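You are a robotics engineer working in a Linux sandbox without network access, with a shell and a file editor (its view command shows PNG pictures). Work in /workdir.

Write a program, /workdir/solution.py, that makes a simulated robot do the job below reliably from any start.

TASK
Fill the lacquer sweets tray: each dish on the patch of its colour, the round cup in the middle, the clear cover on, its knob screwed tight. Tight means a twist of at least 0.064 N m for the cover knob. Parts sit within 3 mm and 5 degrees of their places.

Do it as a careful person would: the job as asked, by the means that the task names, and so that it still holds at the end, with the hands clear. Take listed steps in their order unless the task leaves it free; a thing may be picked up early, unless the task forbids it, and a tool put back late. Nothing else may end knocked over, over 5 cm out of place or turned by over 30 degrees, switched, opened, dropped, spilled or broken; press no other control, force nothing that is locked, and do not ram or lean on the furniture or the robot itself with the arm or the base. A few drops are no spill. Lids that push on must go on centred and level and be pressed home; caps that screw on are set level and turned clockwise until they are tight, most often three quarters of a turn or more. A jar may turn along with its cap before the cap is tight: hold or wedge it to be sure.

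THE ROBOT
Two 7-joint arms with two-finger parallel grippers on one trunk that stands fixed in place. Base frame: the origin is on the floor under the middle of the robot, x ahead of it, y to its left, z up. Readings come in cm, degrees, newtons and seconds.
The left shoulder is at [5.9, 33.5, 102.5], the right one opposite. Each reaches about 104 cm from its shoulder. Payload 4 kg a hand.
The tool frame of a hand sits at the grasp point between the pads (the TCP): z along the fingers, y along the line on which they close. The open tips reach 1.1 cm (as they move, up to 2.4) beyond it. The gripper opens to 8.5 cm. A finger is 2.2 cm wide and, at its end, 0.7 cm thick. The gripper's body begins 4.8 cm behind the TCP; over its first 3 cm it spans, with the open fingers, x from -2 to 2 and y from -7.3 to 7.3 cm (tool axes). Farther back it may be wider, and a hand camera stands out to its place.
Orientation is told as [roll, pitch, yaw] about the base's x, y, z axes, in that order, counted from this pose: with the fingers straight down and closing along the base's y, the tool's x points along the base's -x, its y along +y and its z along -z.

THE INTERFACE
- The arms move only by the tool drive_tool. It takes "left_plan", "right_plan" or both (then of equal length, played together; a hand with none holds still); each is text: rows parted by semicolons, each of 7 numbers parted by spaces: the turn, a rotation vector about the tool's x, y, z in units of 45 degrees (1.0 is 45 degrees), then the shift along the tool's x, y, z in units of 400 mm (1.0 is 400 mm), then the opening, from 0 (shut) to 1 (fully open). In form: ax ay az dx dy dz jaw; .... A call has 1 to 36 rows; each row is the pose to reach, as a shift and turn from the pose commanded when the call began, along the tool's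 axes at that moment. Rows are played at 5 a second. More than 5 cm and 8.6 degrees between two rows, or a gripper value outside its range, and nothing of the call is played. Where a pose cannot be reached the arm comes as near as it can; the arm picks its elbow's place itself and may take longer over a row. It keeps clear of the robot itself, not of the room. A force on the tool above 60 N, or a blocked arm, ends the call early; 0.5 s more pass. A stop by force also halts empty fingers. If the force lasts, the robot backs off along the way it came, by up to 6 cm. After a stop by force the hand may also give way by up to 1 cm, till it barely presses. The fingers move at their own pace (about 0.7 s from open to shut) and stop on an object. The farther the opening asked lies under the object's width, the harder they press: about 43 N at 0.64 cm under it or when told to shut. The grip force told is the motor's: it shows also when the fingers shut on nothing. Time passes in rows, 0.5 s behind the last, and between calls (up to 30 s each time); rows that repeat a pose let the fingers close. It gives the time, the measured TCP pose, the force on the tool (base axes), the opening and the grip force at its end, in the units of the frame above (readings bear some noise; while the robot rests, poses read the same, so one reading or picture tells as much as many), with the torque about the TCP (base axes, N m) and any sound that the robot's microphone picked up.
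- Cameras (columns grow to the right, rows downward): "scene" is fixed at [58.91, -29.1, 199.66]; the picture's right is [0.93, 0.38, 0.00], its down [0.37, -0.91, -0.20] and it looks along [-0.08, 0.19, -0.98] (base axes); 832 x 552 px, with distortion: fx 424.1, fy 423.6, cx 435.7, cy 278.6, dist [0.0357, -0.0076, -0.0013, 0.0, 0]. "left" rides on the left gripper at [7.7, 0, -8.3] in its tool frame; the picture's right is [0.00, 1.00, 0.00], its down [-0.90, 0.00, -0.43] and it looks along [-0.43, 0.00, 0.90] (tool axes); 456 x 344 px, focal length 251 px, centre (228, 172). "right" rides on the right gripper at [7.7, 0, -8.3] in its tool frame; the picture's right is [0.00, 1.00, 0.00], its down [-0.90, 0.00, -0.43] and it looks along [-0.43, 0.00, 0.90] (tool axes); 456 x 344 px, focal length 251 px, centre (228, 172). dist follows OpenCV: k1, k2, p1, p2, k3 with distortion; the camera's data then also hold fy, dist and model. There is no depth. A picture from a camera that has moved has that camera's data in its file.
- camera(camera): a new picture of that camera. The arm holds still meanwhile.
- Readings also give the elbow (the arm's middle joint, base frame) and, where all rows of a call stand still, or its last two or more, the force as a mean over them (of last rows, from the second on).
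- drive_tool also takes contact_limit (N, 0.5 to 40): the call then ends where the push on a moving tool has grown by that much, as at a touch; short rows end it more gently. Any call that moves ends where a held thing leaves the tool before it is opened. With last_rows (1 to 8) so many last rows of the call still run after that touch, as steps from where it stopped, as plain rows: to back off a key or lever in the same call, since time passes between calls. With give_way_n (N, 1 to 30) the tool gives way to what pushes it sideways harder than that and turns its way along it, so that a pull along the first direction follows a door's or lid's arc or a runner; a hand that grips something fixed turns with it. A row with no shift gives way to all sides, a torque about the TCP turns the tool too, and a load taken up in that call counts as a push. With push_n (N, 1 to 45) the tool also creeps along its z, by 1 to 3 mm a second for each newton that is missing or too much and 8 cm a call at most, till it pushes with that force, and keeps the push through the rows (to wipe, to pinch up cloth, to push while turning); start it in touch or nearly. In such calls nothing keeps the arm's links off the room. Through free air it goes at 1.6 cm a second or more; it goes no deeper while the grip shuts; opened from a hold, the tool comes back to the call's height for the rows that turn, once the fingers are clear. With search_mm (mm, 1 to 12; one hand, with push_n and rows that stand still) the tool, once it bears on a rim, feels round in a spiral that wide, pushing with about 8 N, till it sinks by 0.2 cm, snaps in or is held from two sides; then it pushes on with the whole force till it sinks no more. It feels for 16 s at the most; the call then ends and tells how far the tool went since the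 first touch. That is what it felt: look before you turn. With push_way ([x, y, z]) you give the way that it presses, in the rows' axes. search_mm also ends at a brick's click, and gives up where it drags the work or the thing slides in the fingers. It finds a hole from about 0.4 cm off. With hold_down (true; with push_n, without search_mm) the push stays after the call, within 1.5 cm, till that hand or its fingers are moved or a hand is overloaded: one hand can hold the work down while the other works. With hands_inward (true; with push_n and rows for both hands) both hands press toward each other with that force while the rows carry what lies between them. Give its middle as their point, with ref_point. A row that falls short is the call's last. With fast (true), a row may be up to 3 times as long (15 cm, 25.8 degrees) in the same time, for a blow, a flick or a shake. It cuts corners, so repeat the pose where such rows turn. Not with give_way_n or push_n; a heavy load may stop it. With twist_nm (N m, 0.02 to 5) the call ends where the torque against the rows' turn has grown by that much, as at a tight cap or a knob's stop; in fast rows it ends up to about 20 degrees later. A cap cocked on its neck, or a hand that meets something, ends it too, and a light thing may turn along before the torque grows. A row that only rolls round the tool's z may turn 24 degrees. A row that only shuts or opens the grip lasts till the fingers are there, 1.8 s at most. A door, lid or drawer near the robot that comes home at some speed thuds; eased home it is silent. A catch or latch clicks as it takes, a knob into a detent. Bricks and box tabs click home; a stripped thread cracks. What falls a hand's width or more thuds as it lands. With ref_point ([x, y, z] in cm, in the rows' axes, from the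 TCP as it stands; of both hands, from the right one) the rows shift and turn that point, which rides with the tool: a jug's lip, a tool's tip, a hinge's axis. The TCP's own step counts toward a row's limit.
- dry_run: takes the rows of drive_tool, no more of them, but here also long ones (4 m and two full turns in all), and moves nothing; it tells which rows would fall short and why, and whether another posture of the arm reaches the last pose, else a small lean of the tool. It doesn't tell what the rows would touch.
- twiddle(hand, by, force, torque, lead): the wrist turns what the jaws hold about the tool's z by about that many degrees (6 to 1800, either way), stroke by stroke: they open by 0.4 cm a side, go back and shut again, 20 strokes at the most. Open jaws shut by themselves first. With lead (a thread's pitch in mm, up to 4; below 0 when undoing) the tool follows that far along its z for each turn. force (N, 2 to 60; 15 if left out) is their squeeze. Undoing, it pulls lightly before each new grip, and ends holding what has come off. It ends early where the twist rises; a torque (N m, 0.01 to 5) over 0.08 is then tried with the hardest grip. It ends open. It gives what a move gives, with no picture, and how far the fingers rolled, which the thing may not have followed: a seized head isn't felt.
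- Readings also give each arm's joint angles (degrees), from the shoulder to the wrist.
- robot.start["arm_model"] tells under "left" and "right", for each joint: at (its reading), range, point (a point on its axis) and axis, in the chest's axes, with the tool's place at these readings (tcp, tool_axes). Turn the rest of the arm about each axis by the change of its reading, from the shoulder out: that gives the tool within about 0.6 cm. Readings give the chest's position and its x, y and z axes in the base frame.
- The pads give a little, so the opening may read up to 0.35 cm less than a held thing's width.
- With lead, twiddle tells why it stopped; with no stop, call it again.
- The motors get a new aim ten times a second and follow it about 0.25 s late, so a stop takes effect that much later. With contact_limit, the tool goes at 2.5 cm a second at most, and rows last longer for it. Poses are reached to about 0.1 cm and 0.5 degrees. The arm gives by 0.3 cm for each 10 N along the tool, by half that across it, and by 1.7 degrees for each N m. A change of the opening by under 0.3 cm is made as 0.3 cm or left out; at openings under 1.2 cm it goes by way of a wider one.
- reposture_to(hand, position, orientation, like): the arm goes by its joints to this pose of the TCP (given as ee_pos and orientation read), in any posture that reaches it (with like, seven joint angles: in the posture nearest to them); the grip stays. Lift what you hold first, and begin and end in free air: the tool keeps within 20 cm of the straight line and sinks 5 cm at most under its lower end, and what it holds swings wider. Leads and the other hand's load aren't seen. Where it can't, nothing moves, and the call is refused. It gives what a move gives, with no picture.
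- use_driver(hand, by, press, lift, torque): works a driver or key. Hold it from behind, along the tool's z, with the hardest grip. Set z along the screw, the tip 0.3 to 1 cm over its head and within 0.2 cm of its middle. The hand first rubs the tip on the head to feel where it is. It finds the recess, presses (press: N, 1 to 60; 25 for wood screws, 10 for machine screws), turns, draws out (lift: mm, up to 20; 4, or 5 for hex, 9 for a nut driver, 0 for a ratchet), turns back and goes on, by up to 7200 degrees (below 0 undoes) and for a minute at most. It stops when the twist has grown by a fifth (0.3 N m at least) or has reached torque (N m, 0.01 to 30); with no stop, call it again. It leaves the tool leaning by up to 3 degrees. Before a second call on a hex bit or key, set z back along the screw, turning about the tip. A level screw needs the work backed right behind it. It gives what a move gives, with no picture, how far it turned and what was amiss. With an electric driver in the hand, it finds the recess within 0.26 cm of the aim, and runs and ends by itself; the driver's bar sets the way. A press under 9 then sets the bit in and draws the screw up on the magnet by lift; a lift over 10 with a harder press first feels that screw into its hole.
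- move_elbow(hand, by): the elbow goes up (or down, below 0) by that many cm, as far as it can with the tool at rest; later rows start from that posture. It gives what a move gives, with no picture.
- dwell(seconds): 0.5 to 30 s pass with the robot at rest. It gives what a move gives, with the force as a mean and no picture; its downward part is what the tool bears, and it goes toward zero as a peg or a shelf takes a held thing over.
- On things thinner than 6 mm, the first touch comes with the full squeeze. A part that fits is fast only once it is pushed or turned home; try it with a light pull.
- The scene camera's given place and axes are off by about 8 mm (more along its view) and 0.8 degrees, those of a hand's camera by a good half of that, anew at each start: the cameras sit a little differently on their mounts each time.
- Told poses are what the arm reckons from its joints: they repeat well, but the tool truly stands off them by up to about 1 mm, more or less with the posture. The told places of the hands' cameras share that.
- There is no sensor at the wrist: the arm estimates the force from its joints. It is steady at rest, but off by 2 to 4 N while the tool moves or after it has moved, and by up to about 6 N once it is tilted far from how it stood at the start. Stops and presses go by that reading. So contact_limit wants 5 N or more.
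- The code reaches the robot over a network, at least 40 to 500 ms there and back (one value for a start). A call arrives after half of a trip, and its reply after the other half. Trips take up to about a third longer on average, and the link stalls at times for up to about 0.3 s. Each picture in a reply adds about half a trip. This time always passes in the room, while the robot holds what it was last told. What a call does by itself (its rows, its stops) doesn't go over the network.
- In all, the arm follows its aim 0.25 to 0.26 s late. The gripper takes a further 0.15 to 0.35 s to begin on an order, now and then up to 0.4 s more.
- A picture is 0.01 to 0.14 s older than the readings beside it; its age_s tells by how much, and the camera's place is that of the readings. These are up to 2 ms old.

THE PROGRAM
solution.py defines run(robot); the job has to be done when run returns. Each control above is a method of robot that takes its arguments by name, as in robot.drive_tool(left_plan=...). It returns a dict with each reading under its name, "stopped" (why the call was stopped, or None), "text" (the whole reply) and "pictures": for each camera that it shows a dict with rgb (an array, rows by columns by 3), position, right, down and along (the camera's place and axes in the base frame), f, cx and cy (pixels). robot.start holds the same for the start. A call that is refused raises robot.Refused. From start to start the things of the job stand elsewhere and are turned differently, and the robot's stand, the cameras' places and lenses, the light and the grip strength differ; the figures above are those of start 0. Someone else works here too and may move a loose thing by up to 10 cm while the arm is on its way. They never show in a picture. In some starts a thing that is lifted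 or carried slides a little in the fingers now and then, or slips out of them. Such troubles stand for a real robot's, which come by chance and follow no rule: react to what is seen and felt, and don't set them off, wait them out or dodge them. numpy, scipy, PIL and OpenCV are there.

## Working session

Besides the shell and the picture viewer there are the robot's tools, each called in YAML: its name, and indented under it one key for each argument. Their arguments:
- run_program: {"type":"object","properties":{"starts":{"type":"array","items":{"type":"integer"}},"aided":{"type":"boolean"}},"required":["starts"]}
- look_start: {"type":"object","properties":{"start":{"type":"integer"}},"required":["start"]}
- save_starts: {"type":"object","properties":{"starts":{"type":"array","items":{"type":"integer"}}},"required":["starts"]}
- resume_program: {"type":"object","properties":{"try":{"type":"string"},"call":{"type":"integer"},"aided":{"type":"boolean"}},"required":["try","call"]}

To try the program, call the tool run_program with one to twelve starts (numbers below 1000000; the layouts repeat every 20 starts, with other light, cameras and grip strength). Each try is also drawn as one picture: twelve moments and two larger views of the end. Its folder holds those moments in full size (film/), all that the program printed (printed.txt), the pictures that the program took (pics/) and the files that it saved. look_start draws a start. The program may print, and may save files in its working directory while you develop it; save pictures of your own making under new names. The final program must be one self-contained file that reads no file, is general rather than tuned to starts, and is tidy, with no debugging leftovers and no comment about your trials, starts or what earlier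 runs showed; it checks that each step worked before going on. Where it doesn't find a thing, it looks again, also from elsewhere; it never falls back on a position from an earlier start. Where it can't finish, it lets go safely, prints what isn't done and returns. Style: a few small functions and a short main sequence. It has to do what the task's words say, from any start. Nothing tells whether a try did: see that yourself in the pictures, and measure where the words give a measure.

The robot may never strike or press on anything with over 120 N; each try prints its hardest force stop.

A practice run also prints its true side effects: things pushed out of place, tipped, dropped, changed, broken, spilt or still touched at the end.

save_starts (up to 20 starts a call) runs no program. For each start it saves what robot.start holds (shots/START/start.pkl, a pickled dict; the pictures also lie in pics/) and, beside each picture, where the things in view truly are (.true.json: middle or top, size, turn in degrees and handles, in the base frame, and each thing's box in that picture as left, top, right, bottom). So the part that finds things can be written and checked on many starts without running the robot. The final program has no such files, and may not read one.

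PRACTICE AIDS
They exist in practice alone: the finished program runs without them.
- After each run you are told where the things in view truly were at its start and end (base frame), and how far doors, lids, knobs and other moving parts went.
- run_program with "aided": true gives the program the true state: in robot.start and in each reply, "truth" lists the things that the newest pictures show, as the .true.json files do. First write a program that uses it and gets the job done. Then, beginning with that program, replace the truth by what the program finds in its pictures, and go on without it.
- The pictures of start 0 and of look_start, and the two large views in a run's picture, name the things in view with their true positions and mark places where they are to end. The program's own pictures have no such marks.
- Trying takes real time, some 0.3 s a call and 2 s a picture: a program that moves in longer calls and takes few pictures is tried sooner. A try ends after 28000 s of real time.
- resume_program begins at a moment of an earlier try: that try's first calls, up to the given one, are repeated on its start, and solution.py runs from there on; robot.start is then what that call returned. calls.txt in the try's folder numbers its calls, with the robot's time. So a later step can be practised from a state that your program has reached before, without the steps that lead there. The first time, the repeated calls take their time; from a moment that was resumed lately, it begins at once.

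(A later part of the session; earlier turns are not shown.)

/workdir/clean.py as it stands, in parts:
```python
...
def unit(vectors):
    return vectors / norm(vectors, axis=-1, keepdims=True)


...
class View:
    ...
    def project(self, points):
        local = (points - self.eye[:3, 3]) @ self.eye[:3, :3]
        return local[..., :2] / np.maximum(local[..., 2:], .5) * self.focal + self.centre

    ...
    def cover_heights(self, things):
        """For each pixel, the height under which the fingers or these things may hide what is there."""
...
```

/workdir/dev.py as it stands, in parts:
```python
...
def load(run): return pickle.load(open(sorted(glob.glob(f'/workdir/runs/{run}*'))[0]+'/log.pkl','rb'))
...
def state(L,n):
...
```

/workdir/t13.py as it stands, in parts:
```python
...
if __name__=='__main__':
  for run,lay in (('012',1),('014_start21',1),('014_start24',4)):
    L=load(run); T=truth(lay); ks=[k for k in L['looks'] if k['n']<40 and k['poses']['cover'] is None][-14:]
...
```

View /workdir/v/s.png

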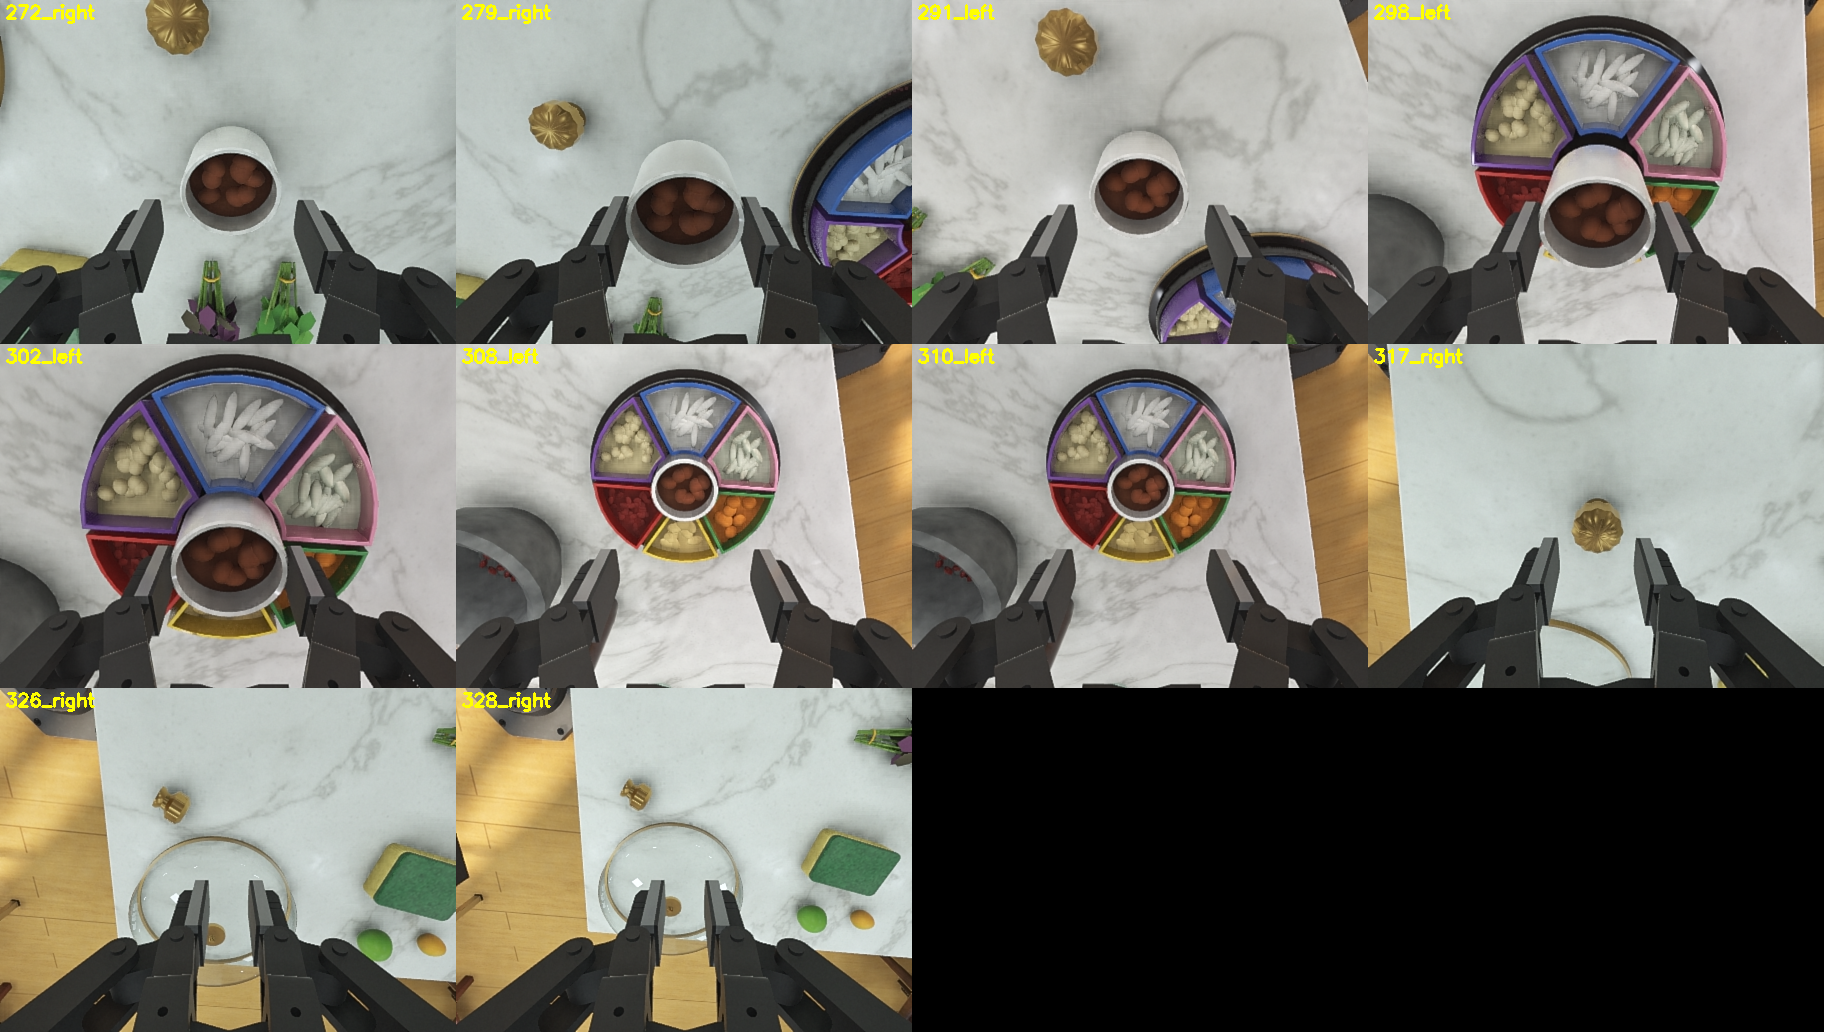

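```bash
cd /workdir && awk '/> start_knob/{f=1} f' runs/014_start21/debug.txt | cut -c1-250 | sed -e 's/the commanded pose is now the measured one//' | head -230
```

```text
> start_knob  knob
> pick  right knob
  206 t370.7 r n16 (37.62,-20.79,88.81 y0.0 t0.1) w22 j7 153.9 jaw 3.92 0.1 F[2.5, -0.3, 1.3] Tz 0.09   
  207 LOOK right
     search knob (37.65,-20.78,82.00 y0.0 t0.0) 0.97
  208 t371.7 r n1 (37.63,-20.77,88.85 y0.0 t0.0) w22 j7 153.9 jaw 3.92 0.1 F[1.8, -0.5, 1.9] Tz 0.1   
  209 t374.7 r n12 (37.57,-20.74,85.53 y0.0 t0.1) w22 j7 152.3 jaw 3.92 0.1 F[0.8, 2.5, 2.2] Tz 0.06 {'contact_limit': 7}  
  210 t376.1 r n1 (37.67,-20.72,85.53 y0.0 t0.1) w22 j7 152.3 jaw 3.0 26.7 F[0.7, 2.1, 1.3] Tz 0.15   
  211 t377.0 r n1 (37.65,-20.73,87.01 y0.0 t0.1) w22 j7 152.9 jaw 3.0 27.2 F[0.3, -0.4, 0.1] Tz 0.02   
> set_on  right cover  
  212 t378.0 r n2 (37.61,-20.73,89.55 y0.0 t0.1) w22 j7 153.7 jaw 3.0 26.9 F[2.1, 0.4, -1.1] Tz 0.14   
  213 t380.8 r n11 (44.23,-36.65,94.36 y-29.8 t0.4) w25 j7 154.7 jaw 3.0 26.6 F[0.4, 0.1, 2.4] Tz 0.15   
  214 LOOK right
     fit knob (44.26,-36.71,90.80 y-29.8 t1.6) 0.62
     hold (-0.01,-0.06,-3.53 y0.0 t0.1) -> (0.04,-0.02,-3.56 y-0.0 t1.7) [-1.02  1.47  0.  ]
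     search cover (44.30,-36.73,82.00 y0.0 t0.0) 0.99
> lower right 
  215 t381.8 r n1 (44.14,-36.79,94.44 y-29.8 t1.7) w25 j7 155.6 jaw 3.0 27.1 F[1.7, -1.0, 0.8] Tz 0.2   
  216 t386.4 r n20 (44.11,-36.72,92.07 y-29.8 t1.5) w25 j7 156.2 jaw 3.0 27.2 F[0.8, 0.2, 3.7] Tz 0.02 {'contact_limit': 6}  
  217 t389.0 r n10 (44.17,-36.70,91.32 y-29.8 t1.8) w25 j7 155.9 jaw 3.0 26.7 F[2.8, 0.9, 4.0] Tz 0.03 {'contact_limit': 6} stopped in row 10 (right hand): the force on the tool changed by as much as was asked; the commanded pose now lies on the row'
   < lower -0.05424550495871472
   < set_on 0.05424550495871472
> turn_knob right   
  218 t398.5 r n34 (44.11,-36.72,91.14 y61.4 t2.2) w294 j7 -81.7 jaw 3.0 26.4 F[1.5, -1.0, 1.5] Tz 0.04 {'push_n': 8, 'twist_nm': 0.2} stopped in row 32 (right hand): the torque grew by the amount asked;  
   < turn_knob 268.79472499419
> lifts_cover  right
  219 t399.3 r n1 (44.10,-36.73,92.85 y61.4 t2.2) w294 j7 -83.7 jaw 3.0 26.8 F[3.1, -0.1, 0.4] Tz -0.01   
  220 LOOK right
     fit cover (44.15,-36.68,83.67 y0.0 t0.1) 0.99
  221 t403.2 r n14 (44.15,-36.67,91.12 y61.4 t2.2) w294 j7 -81.9 jaw 3.0 26.6 F[2.2, -0.9, 1.3] Tz 0.13 {'contact_limit': 6} stopped in row 14 (right hand): the force on the tool changed by as much as was asked; the commanded pose now lies on the row
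   < lifts_cover True
> let_go right
  222 t404.2 r n1 (44.15,-36.67,91.12 y61.4 t2.2) w294 j7 -81.9 jaw 3.92 0.0 F[2.3, -0.6, 1.2] Tz 0.13   
  223 t405.4 r n3 (43.92,-36.76,96.15 y61.4 t2.2) w294 j7 -87.6 jaw 3.92 0.1 F[3.4, -0.6, 3.3] Tz 0.04   
> screw  cover
  224 t406.9 r n4 (44.25,-36.77,94.36 y60.3 t0.1) w295 j7 -87.1 jaw 3.92 0.0 F[0.7, 0.6, 0.0] Tz 0.03   
  225 LOOK right
     search cover (44.21,-36.62,82.00 y0.0 t0.0) 0.91
  226 t407.9 r n1 (44.21,-36.69,94.37 y60.4 t0.1) w295 j7 -87.2 jaw 3.92 0.0 F[1.0, 0.1, 1.1] Tz 0.06   
  227 t410.9 r n12 (44.19,-36.56,90.88 y59.8 t0.1) w296 j7 -84.5 jaw 3.92 0.0 F[2.8, -0.7, 3.3] Tz 0.02 {'contact_limit': 7}  
  228 t415.1 r n12 (44.27,-36.63,90.93 y-30.0 t0.4) w25 j7 94.9 jaw 3.92 0.2 F[0.4, -0.6, 1.4] Tz -0.12   
  229 t415.9 r n1 (44.24,-36.62,90.90 y-30.3 t0.2) w26 j7 94.6 jaw 3.92 0.0 F[1.5, -0.3, 2.1] Tz -0.03   
  230 t417.9 r n1 (44.21,-36.50,90.92 y-29.8 t0.2) w25 j7 94.9 jaw 2.96 32.6 F[2.3, 1.5, 2.2] Tz -0.11   
> turn_knob right  
  231 t420.7 r n29 (44.25,-36.47,90.91 y-62.4 t0.3) w58 j7 67.2 jaw 2.96 32.2 F[1.1, -1.8, 2.9] Tz 0.15 {'push_n': 14, 'twist_nm': 0.2} stopped in row 7 (right hand): the torque grew by the amount asked;  
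   < turn_knob 32.64939804012299
  232 t421.9 r n1 (44.25,-36.46,90.91 y-62.4 t0.3) w58 j7 67.2 jaw 3.92 0.0 F[1.3, -1.3, 2.8] Tz 0.12   
  233 t423.0 r n2 (44.28,-36.51,90.90 y-32.3 t0.3) w28 j7 92.4 jaw 3.92 0.1 F[1.6, 1.5, 1.5] Tz 0.09   
  234 t423.8 r n1 (44.24,-36.52,90.91 y-32.5 t0.2) w28 j7 92.2 jaw 3.92 0.1 F[1.7, 2.3, 0.4] Tz 0.09   
  235 t425.2 r n1 (44.23,-36.53,90.92 y-32.5 t0.2) w28 j7 92.1 jaw 2.96 26.5 F[0.6, 1.8, 1.5] Tz 0.11   
> turn_knob right  
  236 t433.1 r n34 (44.28,-36.49,90.89 y-92.0 t0.3) w88 j7 42.1 jaw 2.96 26.9 F[1.9, 1.2, 13.6] Tz 0.16 {'push_n': 14, 'twist_nm': 0.2}  
  237 t434.9 r n1 (44.28,-36.49,90.89 y-92.0 t0.3) w88 j7 42.1 jaw 3.92 0.0 F[1.6, 2.1, 2.5] Tz 0.18   
  238 t436.3 r n3 (44.18,-36.41,90.39 y-31.8 t0.1) w27 j7 88.9 jaw 3.92 0.1 F[-0.4, -1.1, 3.1] Tz 0.04   
  239 t437.1 r n1 (44.35,-36.57,90.94 y-32.3 t0.1) w28 j7 89.2 jaw 3.92 0.0 F[2.8, 0.3, 1.2] Tz -0.11   
  240 t438.4 r n1 (44.35,-36.56,90.93 y-32.3 t0.1) w28 j7 89.2 jaw 2.96 25.8 F[2.2, 0.4, 1.6] Tz -0.11   
> turn_knob right  
  241 t441.4 r n29 (44.31,-36.62,90.92 y-70.4 t0.1) w66 j7 56.5 jaw 2.96 26.2 F[1.4, 0.1, 4.3] Tz 0.11 {'push_n': 14, 'twist_nm': 0.2} stopped in row 8 (right hand): the torque grew by the amount asked;  
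   < turn_knob 38.00597231020255
> let_go right
  242 t442.6 r n1 (44.31,-36.61,90.92 y-70.4 t0.1) w66 j7 56.5 jaw 3.92 0.1 F[1.6, 0.6, 3.8] Tz 0.08   
  243 t443.8 r n3 (44.35,-36.59,95.92 y-70.4 t0.1) w66 j7 59.5 jaw 3.92 0.1 F[3.2, 1.3, 0.8] Tz -0.03   
   < screw False
> review  purple dish blue dish red dish pink dish yellow dish green dish cup
  244 t447.5 r n15 (40.00,-43.96,107.99 y-32.4 t0.1) w15 j7 113.4 jaw 3.92 0.1 F[2.4, -0.4, 1.0] Tz -0.09   
  245 t452.0 l n19 (45.80,7.25,98.93 y-18.0 t0.2) w15 j7 165.3 jaw 6.68 0.0 F[-1.0, 0.3, -2.0] Tz 0.01   
  246 LOOK left
     search tray (45.73,7.17,82.00 y-1.9 t0.0) 0.97
     seated? purple dish (-0.02,0.03,0.00 y-0.4 t0.0) 0.97
     seated? blue dish (-0.01,-0.01,0.00 y0.6 t0.0) 0.98
     seated? red dish (-0.09,-0.05,0.00 y0.6 t0.0) 0.98
     seated? pink dish (0.03,-0.05,0.00 y-0.8 t0.0) 0.94
     seated? yellow dish (-0.02,-0.03,0.00 y0.1 t0.0) 0.98
     seated? green dish (-0.02,-0.05,0.00 y-0.0 t0.0) 0.92
     seated? cup (-0.01,0.03,0.00 y0.0 t0.0) 0.98
   < review True pur(-0.02,0.03,0.00 y-0.4 t0.0) blu(-0.01,-0.01,0.00 y0.6 t0.0) red(-0.09,-0.05,0.00 y0.6 t0.0) pin(0.03,-0.05,0.00 y-0.8 t0.0) yel(-0.02,-0.03,0.00 y0.1 t0.0) gre(-0.02,-0.05,0.00 y-0.0 t0.0) cup(-0.01,0.03,0.00 y0.0 t0.0)
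> bring  cover
> pick  right cover
  247 t456.8 l n19 (39.93,44.01,108.05 y32.4 t0.2) w15 j7 168.5 jaw 6.68 0.1 F[-0.2, -1.5, 1.3] Tz -0.29   
  248 t459.4 r n10 (44.28,-36.46,94.25 y-25.6 t0.3) w21 j7 103.4 jaw 3.92 0.0 F[1.4, 1.1, 2.0] Tz 0.11   
  249 LOOK right
     search cover (44.27,-36.56,82.00 y-130.2 t0.0) 0.89
  250 t460.4 r n1 (44.31,-36.59,94.39 y-25.6 t0.3) w21 j7 103.6 jaw 3.92 0.0 F[1.7, 2.0, -0.7] Tz 0.14   
  251 t463.5 r n12 (44.23,-36.53,90.97 y-25.1 t0.3) w21 j7 101.7 jaw 3.92 0.0 F[1.2, 0.7, 2.0] Tz 0.05 {'contact_limit': 7}  
  252 t465.3 r n1 (44.22,-36.53,90.95 y-25.0 t0.3) w20 j7 101.7 jaw 2.92 32.1 F[1.2, 0.3, 1.9] Tz 0.03   
  253 t466.1 r n1 (44.22,-36.55,92.44 y-25.0 t0.3) w20 j7 102.9 jaw 2.92 32.2 F[1.9, 2.1, -0.3] Tz -0.04   
> set_on  right tray 
  254 t467.4 r n3 (44.24,-36.57,97.53 y-25.1 t0.3) w21 j7 106.3 jaw 2.92 31.8 F[1.7, 0.4, 0.8] Tz 0.02   
  255 t472.0 r n20 (45.82,7.08,97.56 y25.1 t0.1) w20 j7 124.7 jaw 2.92 32.8 F[0.9, 0.8, 1.3] Tz 0.02   
  256 t472.8 r n1 (45.80,7.07,97.54 y25.0 t0.1) w21 j7 124.7 jaw 2.92 31.8 F[0.8, 1.1, 1.0] Tz 0.01   
  257 t474.1 r n1 (45.82,7.08,95.72 y25.0 t0.1) w21 j7 123.8 jaw 2.92 31.8 F[0.5, 1.2, 1.6] Tz 0.17 {'contact_limit': 10}  
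  258 LOOK right
     fit cover (45.85,7.05,87.00 y-80.2 t1.2) 0.66
     hold (0.01,-0.00,-8.95 y-105.2 t0.3) -> (0.01,-0.06,-8.72 y-105.2 t1.3) [-0.62 -0.79  0.  ]
     search tray (45.71,7.19,82.00 y-2.0 t0.0) 0.88
> lower right 
  259 t475.2 r n1 (45.54,7.10,95.69 y25.1 t1.2) w21 j7 122.8 jaw 2.92 32.5 F[1.4, 0.6, -0.4] Tz 0.18   
  260 t477.6 r n9 (45.57,7.14,93.10 y25.0 t1.2) w21 j7 121.3 jaw 2.92 32.4 F[0.8, 1.4, 0.5] Tz 0.13 {'contact_limit': 6}  
   < lower 1.5863946835602007
  261 LOOK right
     fit cover (45.70,7.24,84.37 y-80.2 t0.2) 0.57
     hold (0.01,-0.06,-8.72 y-105.2 t1.3) -> (0.01,-0.05,-8.73 y-105.2 t1.3) [-0.14  0.06 -0.  ]
     search tray (45.67,7.20,82.00 y-2.1 t0.0) 0.77
> lower right 
  262 t478.6 r n1 (45.49,7.12,93.09 y25.0 t1.2) w21 j7 121.1 jaw 2.92 32.3 F[1.0, 0.2, 1.7] Tz 0.15   
  263 t482.5 r n18 (45.55,7.15,91.71 y25.0 t1.3) w21 j7 120.3 jaw 2.92 32.6 F[0.3, 0.3, 3.9] Tz 0.05 {'contact_limit': 6} stopped in row 17 (right hand): the force on the tool changed by as much as was asked; the commanded pose now lies on the row's 
   < lower 0.17997253439355632
   < set_on 0.17997253439355632
> let_go right
  264 t483.7 r n1 (45.55,7.15,91.71 y25.0 t1.3) w21 j7 120.3 jaw 3.96 0.1 F[0.3, -0.3, 3.1] Tz 0.07   
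  265 t484.9 r n3 (45.42,7.03,96.73 y25.0 t1.4) w21 j7 123.0 jaw 3.96 0.0 F[2.9, 0.0, 0.0] Tz -0.08   
> review  cover
  266 t486.4 r n4 (45.61,7.14,99.02 y24.9 t0.1) w21 j7 125.7 jaw 3.96 0.0 F[1.2, -0.2, 0.5] Tz -0.22   
  267 LOOK right
     search tray (45.67,7.22,82.00 y-2.0 t0.0) 0.84
     seated? cover (-0.07,-0.07,0.00 y0.0 t0.0) 0.66
   < review True cov(-0.07,-0.07,0.00 y0.0 t0.0)
> tighten  cover
> review  cover
  268 t488.0 r n4 (45.70,7.15,99.00 y24.9 t0.1) w21 j7 125.9 jaw 3.96 0.1 F[1.4, -1.1, 2.1] Tz -0.18   
  269 LOOK right
     search tray (45.66,7.21,82.00 y-2.0 t0.0) 0.85
     seated? cover (-0.07,-0.06,0.00 y0.0 t0.0) 0.66
   < review True cov(-0.07,-0.06,0.00 y0.0 t0.0)
> screw  cover 
  270 t492.8 r n20 (40.53,-39.21,107.08 y-32.0 t0.5) w23 j7 106.7 jaw 3.96 0.0 F[0.3, 3.7, 2.9] Tz -0.11   
  271 t494.2 r n4 (40.05,-44.07,107.92 y-32.0 t0.2) w15 j7 113.6 jaw 3.96 0.1 F[0.9, 1.2, 2.1] Tz 0.05   
  272 t498.6 l n19 (45.75,7.18,95.11 y-16.9 t0.2) w17 j7 163.0 jaw 4.0 0.1 F[-1.0, -1.9, -1.8] Tz -0.14   
  273 LOOK left
     search cover (45.70,7.15,82.80 y-2.0 t0.0) 0.59
  274 t499.6 l n1 (45.83,7.21,95.12 y-16.8 t0.1) w17 j7 163.1 jaw 4.0 0.0 F[-1.6, -1.6, -1.0] Tz -0.19   
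  275 t502.8 l n12 (45.73,7.21,91.75 y-16.8 t0.2) w17 j7 163.7 jaw 4.0 0.1 F[-1.7, -0.2, 0.8] Tz 0.01 {'contact_limit': 7}  
  276 t508.0 l n13 (45.70,7.18,91.72 y-76.6 t0.5) w317 j7 -86.0 jaw 4.0 0.0 F[-0.6, 0.1, -0.9] Tz -0.25   
  277 t508.8 l n1 (45.80,7.18,91.73 y-76.8 t0.1) w317 j7 -85.9 jaw 4.0 0.0 F[-2.6, 0.7, 0.3] Tz -0.26   
  278 t510.7 l n1 (45.79,7.17,91.76 y-76.3 t0.2) w317 j7 -86.4 jaw 2.96 32.1 F[0.2, 0.3, -1.1] Tz -0.25   
> turn_knob left  
  279 t512.8 l n29 (45.78,7.18,91.75 y-98.3 t0.2) w295 j7 -67.0 jaw 2.96 32.3 F[-0.9, 0.3, -0.5] Tz -0.13 {'push_n': 14, 'twist_nm': 0.2} stopped in row 6 (left hand): the torque grew by the amount asked;  
   < turn_knob 22.003221450237106
  280 t514.0 l n1 (45.78,7.18,91.75 y-98.3 t0.1) w295 j7 -67.0 jaw 4.0 0.1 F[-0.7, 0.2, -0.5] Tz -0.12   
  281 t515.0 l n2 (45.79,7.14,91.74 y-68.3 t0.0) w325 j7 -93.5 jaw 4.0 0.2 F[-0.1, -0.7, -1.1] Tz -0.16   
  282 t515.8 l n1 (45.80,7.14,91.76 y-68.5 t0.0) w325 j7 -93.2 jaw 4.0 0.1 F[-0.1, -0.7, -1.1] Tz -0.17   
  283 t517.1 l n1 (45.80,7.14,91.77 y-68.5 t0.0) w325 j7 -93.2 jaw 2.96 26.8 F[-0.2, -0.7, -0.7] Tz -0.16   
> turn_knob left  
  284 t526.0 l n34 (45.78,7.15,91.75 y-128.2 t0.3) w265 j7 -40.3 jaw 2.96 26.5 F[-4.6, -0.7, 14.1] Tz -0.04 {'push_n': 14, 'twist_nm': 0.2}  
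  285 t527.7 l n1 (45.77,7.17,91.76 y-128.3 t0.3) w265 j7 -40.4 jaw 4.0 0.1 F[-1.4, -1.3, 0.7] Tz -0.03   
  286 t529.3 l n3 (45.86,7.16,91.13 y-68.0 t0.1) w325 j7 -92.1 jaw 4.0 0.0 F[-1.2, -0.3, -0.3] Tz -0.02   
  287 t530.1 l n1 (45.71,7.12,91.62 y-68.3 t0.3) w325 j7 -92.1 jaw 4.0 0.1 F[-1.1, 0.4, 0.6] Tz -0.07   
  288 t532.0 l n1 (45.72,7.13,91.65 y-68.3 t0.1) w325 j7 -92.1 jaw 2.96 32.2 F[0.5, 0.0, 0.4] Tz -0.08   
> turn_knob left  
  289 t541.0 l n29 (45.81,7.15,91.55 y-8.1 t0.2) w25 j7 161.3 jaw 2.96 32.4 F[0.0, 3.1, 14.6] Tz -0.24 {'push_n': 14, 'twist_nm': 0.2}  
  290 t542.6 l n1 (45.79,7.18,91.56 y-8.1 t0.2) w25 j7 161.3 jaw 4.0 0.1 F[-0.4, 0.1, 0.6] Tz -0.3   
  291 t547.9 l n13 (45.73,7.18,90.77 y-68.0 t0.2) w325 j7 -93.4 jaw 4.0 0.1 F[-0.9, 0.3, 0.1] Tz -0.08   
  292 t548.7 l n1 (45.85,7.17,91.63 y-68.3 t0.1) w325 j7 -93.7 jaw 4.0 0.0 F[0.6, 0.3, -1.0] Tz -0.23   
  293 t550.8 l n1 (45.84,7.16,91.63 y-68.3 t0.1) w325 j7 -93.7 jaw 2.96 32.3 F[0.5, 0.0, -1.6] Tz -0.26   
> turn_knob left  
  294 t557.3 l n29 (45.78,7.24,91.58 y145.2 t0.1) w179 j7 31.6 jaw 2.96 32.7 F[-1.7, 1.7, 0.9] Tz -0.17 {'push_n': 14, 'twist_nm': 0.2} stopped in row 17 (left hand): the torque grew by the amount asked;  
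   < turn_knob 146.54044430857857
  295 t558.5 l n1 (45.79,7.24,91.59 y145.2 t0.1) w179 j7 31.6 jaw 4.0 0.1 F[-1.1, 1.3, 0.6] Tz -0.2   
  296 t561.5 l n7 (45.89,7.21,91.60 y-64.7 t0.2) w329 j7 -97.0 jaw 4.0 0.1 F[-0.2, -0.4, -1.0] Tz -0.25   
  297 t562.3 l n1 (45.84,7.27,91.58 y-64.9 t0.1) w328 j7 -96.7 jaw 4.0 0.1 F[0.6, -1.0, -1.1] Tz -0.18   
  298 t563.7 l n1 (45.84,7.27,91.60 y-64.9 t0.1) w328 j7 -96.7 jaw 2.96 26.5 F[0.6, -0.9, -0.8] Tz -0.19   
> turn_knob left  
  299 t573.9 l n34 (45.89,7.27,91.57 y-124.5 t0.3) w269 j7 -43.8 jaw 2.96 26.3 F[-0.2, 0.6, 14.7] Tz -0.15 {'push_n': 14, 'twist_nm': 0.2}  
  300 t575.6 l n1 (45.88,7.27,91.57 y-124.5 t0.3) w269 j7 -43.8 jaw 4.0 0.0 F[1.3, 0.8, 1.0] Tz -0.15   
  301 t577.1 l n3 (45.83,7.22,90.82 y-64.4 t0.2) w329 j7 -95.5 jaw 4.0 0.0 F[-1.0, 0.3, -0.2] Tz -0.12   
  302 t578.0 l n1 (45.84,7.25,91.60 y-64.7 t0.1) w329 j7 -95.7 jaw 4.0 0.1 F[-0.4, -0.1, -0.7] Tz -0.18   
  303 t579.2 l n1 (45.86,7.31,91.58 y-64.7 t0.4) w329 j7 -95.6 jaw 2.96 26.1 F[-1.8, 0.5, -0.9] Tz -0.19   
> turn_knob left  
  304 t587.1 l n29 (45.93,7.23,91.51 y119.4 t0.2) w153 j7 54.9 jaw 2.96 32.2 F[-1.2, -0.9, 2.0] Tz -0.06 {'push_n': 14, 'twist_nm': 0.2} stopped in row 19 (left hand): the torque grew by the amount asked;  
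   < turn_knob 175.86607588036483
  305 t588.4 l n1 (45.93,7.23,91.51 y119.4 t0.3) w153 j7 54.9 jaw 4.0 0.0 F[-0.6, -1.6, 1.1] Tz -0.05   
  306 t591.8 l n8 (45.96,7.19,91.50 y-60.3 t0.1) w333 j7 -101.9 jaw 4.0 0.1 F[-0.2, 1.1, -0.1] Tz -0.23   
  307 t592.6 l n1 (45.95,7.19,91.51 y-60.3 t0.1) w333 j7 -101.9 jaw 4.0 0.1 F[-1.4, 0.2, 0.6] Tz -0.26   
  308 t594.4 l n1 (45.97,7.19,91.43 y-60.3 t0.2) w333 j7 -101.8 jaw 2.96 32.3 F[-1.7, 0.1, 2.3] Tz -0.21   
> turn_knob left  
  309 t603.4 l n34 (45.91,7.18,91.31 y-120.3 t0.4) w273 j7 -48.7 jaw 2.96 31.6 F[-7.9, 1.8, 24.5] Tz -0.17 {'push_n': 24, 'twist_nm': 0.2}  
  310 t605.2 l n1 (45.99,7.24,91.31 y-120.3 t0.3) w273 j7 -48.8 jaw 4.0 0.0 F[-0.9, -0.7, 0.3] Tz -0.17   
  311 t606.7 l n3 (45.94,7.24,90.18 y-60.0 t0.3) w333 j7 -100.4 jaw 4.0 0.0 F[-0.8, -1.1, -2.1] Tz -0.16   
  312 t607.5 l n1 (45.98,7.13,91.28 y-60.1 t0.3) w333 j7 -101.1 jaw 4.0 0.0 F[-1.2, 0.3, -0.4] Tz -0.05   
  313 t609.3 l n1 (45.94,7.20,91.31 y-60.1 t0.3) w333 j7 -101.0 jaw 2.96 32.6 F[0.0, -0.7, 1.1] Tz -0.04   
> turn_knob left  
  314 t618.9 l n29 (45.99,7.22,90.99 y0.2 t0.5) w33 j7 152.9 jaw 2.88 31.6 F[-4.6, 2.5, 21.1] Tz -0.24 {'push_n': 24, 'twist_nm': 0.2}  
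  315 t620.5 l n1 (46.00,7.24,91.00 y0.2 t0.4) w33 j7 152.7 jaw 3.96 0.1 F[0.3, -0.5, -1.0] Tz -0.25   
  316 t625.8 l n13 (46.00,7.16,90.03 y-60.2 t0.1) w333 j7 -101.8 jaw 3.96 0.9 F[-1.1, 1.1, 4.3] Tz -0.12   
  317 t626.6 l n1 (45.91,7.28,90.70 y-60.2 t0.3) w333 j7 -102.0 jaw 3.96 0.0 F[0.7, -0.2, 0.1] Tz -0.07   
  318 t627.8 l n1 (45.90,7.26,90.70 y-60.2 t0.4) w333 j7 -102.0 jaw 2.88 29.1 F[-0.2, -1.0, -0.2] Tz -0.06   
> turn_knob left  
  319 t636.9 l n29 (45.86,7.11,90.43 y-0.0 t0.3) w33 j7 150.1 jaw 2.88 28.4 F[-9.2, 3.0, 23.7] Tz -0.13 {'push_n': 24, 'twist_nm': 0.2}  
  320 t638.5 l n1 (45.87,7.13,90.44 y-0.0 t0.4) w33 j7 149.9 jaw 3.92 0.1 F[0.5, -0.8, 0.2] Tz -0.12   
  321 t644.4 l n13 (46.21,7.07,89.96 y-60.2 t0.5) w333 j7 -104.9 jaw 4.16 3.2 F[2.2, -2.4, 14.9] Tz -0.11   
  322 t645.7 l n1 (45.70,7.29,90.07 y-59.9 t0.3) w333 j7 -105.3 jaw 3.92 0.0 F[0.6, -0.7, 0.6] Tz -0.22  stopped in row 1 (left hand): the held thing left the tool;  
  323 t647.0 l n1 (45.72,7.33,90.17 y-59.9 t0.1) w333 j7 -105.3 jaw 2.88 28.6 F[2.2, 1.0, 3.2] Tz -0.14   
> turn_knob left  
  324 t648.5 l n29 (45.71,7.29,90.17 y-62.3 t0.2) w331 j7 -103.3 jaw 2.88 29.0 F[-1.5, 1.1, -0.5] Tz -0.27 {'push_n': 24, 'twist_nm': 0.2} stopped in row 5 (left hand): the torque grew by the amount asked;  
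   < turn_knob 2.3534335625104745
  325 t649.7 l n1 (45.81,7.31,90.17 y-62.3 t0.2) w331 j7 -103.3 jaw 3.92 0.2 F[-1.9, -0.5, -1.0] Tz -0.18   
  326 t650.5 l n1 (45.81,7.31,90.18 y-62.3 t0.2) w331 j7 -103.3 jaw 3.92 0.2 F[-1.9, -0.5, -0.9] Tz -0.2   
  327 t651.3 l n1 (45.74,7.29,90.75 y-62.3 t0.1) w331 j7 -103.9 jaw 3.92 0.1 F[1.2, 0.7, 0.5] Tz -0.19   
  328 t652.5 l n1 (45.74,7.28,90.74 y-62.3 t0.3) w331 j7 -104.0 jaw 2.88 29.2 F[1.1, 0.9, 0.2] Tz -0.2   
> turn_knob left  
  329 t661.5 l n34 (45.97,7.26,90.62 y-122.2 t0.5) w271 j7 -52.0 jaw 2.88 28.8 F[-2.0, 0.3, 21.8] Tz -0.19 {'push_n': 24, 'twist_nm': 0.2}  
  330 t663.2 l n1 (46.00,7.27,90.62 y-122.2 t0.5) w271 j7 -52.1 jaw 3.92 0.1 F[-1.0, -1.7, 0.4] Tz -0.19   
  331 t664.7 l n3 (45.93,7.24,90.01 y-62.8 t0.8) w330 j7 -97.2 jaw 4.04 1.4 F[2.0, -0.1, 11.8] Tz -0.25   
  332 t665.5 l n1 (45.77,7.29,90.05 y-62.3 t0.5) w331 j7 -97.9 jaw 3.96 0.3 F[1.0, -2.5, 0.7] Tz -0.14   
  333 t667.5 l n1 (45.78,7.39,90.20 y-62.1 t0.6) w331 j7 -97.9 jaw 2.84 26.1 F[-2.1, 0.3, 4.6] Tz -0.03   
> turn_knob left  
  334 t669.2 l n29 (45.78,7.41,90.19 y-69.5 t0.3) w324 j7 -91.3 jaw 2.84 25.9 F[-0.1, 0.2, 0.4] Tz -0.06 {'push_n': 24, 'twist_nm': 0.2} stopped in row 5 (left hand): the torque grew by the amount asked;  
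   < turn_knob 7.421406473873731
> let_go left
  335 t670.2 l n1 (45.90,7.44,90.18 y-69.5 t0.3) w324 j7 -91.3 jaw 3.92 0.0 F[-0.5, 0.3, -0.3] Tz -0.06   
  336 t671.4 l n3 (45.94,7.45,95.20 y-69.5 t0.3) w324 j7 -93.7 jaw 3.92 0.1 F[-0.9, -0.4, -2.9] Tz -0.22   
   < screw False
!! Trouble: the knob does not come tight
> make_safe 
> find  cover
  337 t673.0 l n5 (45.86,6.97,98.96 y-70.0 t0.2) w324 j7 -96.1 jaw 3.92 0.3 F[-0.7, -1.6, -2.2] Tz -0.21   
  338 LOOK left
     search cover (45.98,7.16,82.80 y-54.7 t0.0) 0.66
> tighten  cover
> review  cover
  339 t674.7 l n4 (45.70,7.18,98.95 y-70.0 t0.2) w323 j7 -95.8 jaw 3.92 0.1 F[-0.8, -0.3, -1.2] Tz -0.16   
  340 LOOK left
     search tray (45.97,7.14,82.00 y-1.8 t0.0) 0.87
     seated? cover (0.00,0.01,0.00 y-0.0 t0.0) 0.69
   < review True cov(0.00,0.01,0.00 y-0.0 t0.0)
> screw  cover 
  341 t676.6 l n5 (45.96,7.12,95.10 y-77.1 t0.1) w316 j7 -87.4 jaw 3.92 0.0 F[0.3, -2.0, -1.6] Tz -0.14   
  342 LOOK left
     search cover (45.98,7.13,82.80 y-1.8 t0.0) 0.64
  343 t677.6 l n1 (45.95,7.12,95.13 y-77.1 t0.1) w316 j7 -87.4 jaw 3.92 0.0 F[0.4, -2.0, -1.6] Tz -0.12   
```

```bash
cd /workdir && awk '/> start_knob/{f=1} f' runs/014_start21/debug.txt | cut -c1-250 | sed -e 's/the commanded pose is now the measured one//' | sed -n 231,300p; cat runs/014_start21/printed.txt | tail -20
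```

```text
  344 t680.6 l n12 (45.98,7.13,91.73 y-77.0 t0.1) w316 j7 -85.5 jaw 3.92 0.1 F[-0.4, 0.1, 0.7] Tz 0.02 {'contact_limit': 7}  
  345 t681.4 l n1 (45.99,7.12,91.77 y-77.1 t0.1) w316 j7 -85.5 jaw 3.92 0.1 F[-0.4, 0.0, 0.7] Tz 0.03   
  346 t682.2 l n1 (45.99,7.12,91.77 y-77.1 t0.1) w316 j7 -85.5 jaw 3.92 0.1 F[-0.5, 0.1, 0.8] Tz 0.04   
  347 t683.6 l n1 (45.99,7.12,91.77 y-77.1 t0.1) w316 j7 -85.5 jaw 2.96 26.2 F[-0.4, -0.1, 0.9] Tz 0.03   
> turn_knob left  
  348 t692.3 l n29 (46.15,7.10,91.38 y14.3 t0.3) w48 j7 141.4 jaw 2.88 30.0 F[-0.8, -0.1, -1.0] Tz -0.17 {'push_n': 14, 'twist_nm': 0.2} stopped in row 27 (left hand): the torque grew by the amount asked;  
   < turn_knob 268.68502002819514
  349 t693.5 l n1 (46.15,7.10,91.38 y14.3 t0.3) w48 j7 141.4 jaw 3.96 0.0 F[-0.8, -0.5, -0.9] Tz -0.17   
  350 t698.3 l n12 (46.16,7.06,91.40 y-75.7 t0.5) w318 j7 -86.0 jaw 3.96 0.0 F[0.2, 0.1, 0.2] Tz -0.12   
  351 t699.1 l n1 (46.17,7.11,91.35 y-75.7 t0.2) w318 j7 -86.1 jaw 3.96 0.0 F[-1.3, -1.8, 0.2] Tz -0.17   
  352 t700.3 l n1 (46.15,7.10,91.37 y-75.7 t0.3) w318 j7 -86.1 jaw 2.88 28.9 F[-1.2, -2.3, -0.4] Tz -0.21   
> turn_knob left  
  353 t701.9 l n34 (46.13,7.08,91.34 y-76.3 t0.5) w317 j7 -85.6 jaw 2.92 29.7 F[-1.6, 0.5, 0.4] Tz -0.19 {'push_n': 14, 'twist_nm': 0.2} stopped in row 6 (left hand): the torque grew by the amount asked;  
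   < turn_knob 0.5675841915941078
> let_go left
  354 t703.1 l n1 (46.16,7.09,91.34 y-76.8 t0.5) w316 j7 -85.1 jaw 3.96 0.0 F[-0.6, -0.4, -0.6] Tz -0.15   
  355 t704.3 l n3 (46.16,7.12,96.37 y-76.8 t0.5) w316 j7 -87.6 jaw 3.96 0.1 F[-0.4, -0.9, -3.9] Tz -0.13   
   < screw True
> review  cover
  356 t706.0 l n5 (45.99,7.11,98.97 y-76.8 t0.2) w317 j7 -89.5 jaw 3.96 0.2 F[1.5, 0.4, -1.6] Tz -0.05   
  357 LOOK left
     search tray (45.99,7.11,82.00 y-1.9 t0.0) 0.85
     seated? cover (0.18,0.00,0.00 y0.0 t0.0) 0.66
   < review True cov(0.18,0.00,0.00 y0.0 t0.0)
!! Done: the tray is filled and covered, and the knob is tight.
> make_safe 
  358 t710.8 l n20 (40.08,43.98,108.14 y-48.7 t0.1) w294 j7 -72.7 jaw 3.96 0.0 F[-0.3, -0.9, -2.0] Tz -0.22   
  359 t715.4 l n20 (40.05,44.01,108.11 y164.5 t0.4) w147 j7 44.0 jaw 3.96 0.0 F[-1.1, 0.0, -0.9] Tz -0.08   
  360 t719.9 l n19 (40.04,43.97,108.07 y32.0 t0.3) w15 j7 171.8 jaw 3.96 0.1 F[-0.6, -2.0, -0.2] Tz -0.16   
cpu 25.98189013 calls 360 looks 64
tray (45.99,7.11,82.00 y-1.9 t0.0)
red dish (51.63,6.88,82.80 y-1.2 t0.0)
yellow dish (49.03,11.95,82.80 y58.2 t0.0)
green dish (43.34,12.17,82.80 y118.1 t0.0)
pink dish (40.23,7.35,82.80 y177.4 t0.0)
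blue dish (42.96,2.26,82.80 y-121.3 t0.0)
purple dish (48.70,2.09,82.80 y-62.2 t0.0)
cup (45.98,7.14,82.80 y-1.9 t0.0)
cover (46.17,7.11,82.80 y-1.9 t0.0)
Trouble: the knob does not come tight
Done: the tray is filled and covered, and the knob is tight.
```

```bash
cd /workdir && cat > t14.py <<'EOF'
from dev import *
L=load('014_start24')
K=np.array([52.3,-22.25,83.5])
ims=[]
for k in L['looks']:
    if k['n']<282: continue
    t,v,_=state(L,k['n'])
    p=v.project(K); d=norm(K-v.eye[:3,3])
    if not(20<p[0]<436 and 20<p[1]<324) or ((K-v.eye[:3,3])@v.eye[:3,2])<3: continue
    H=v.cover_heights([])
    if H[int(p[1]),int(p[0])]>0: continue
    s=v.focal/d*2.8
    M=np.array([[s/100,0,p[0]-s],[0,s/100,p[1]-s]])
    im=cv2.warpAffine(k['pic']['rgb'][...,::-1].copy(),M,(200,200),flags=cv2.INTER_CUBIC|cv2.WARP_INVERSE_MAP)
    r=unit(v.eye[:3,3]-K)
    cv2.putText(im,f"{k['n']} d{d:.0f} {np.degrees(np.arccos(r[2])):.0f}",(3,14),0,.5,(0,0,255),1); ims.append(im)
while len(ims)%9: ims.append(0*ims[0])
cv2.imwrite('v/s.png',np.vstack([np.hstack(ims[i:i+9]) for i in range(0,len(ims),9)]))
EOF
rm -f v/s.png; python t14.py
```

```text
(no output)
```

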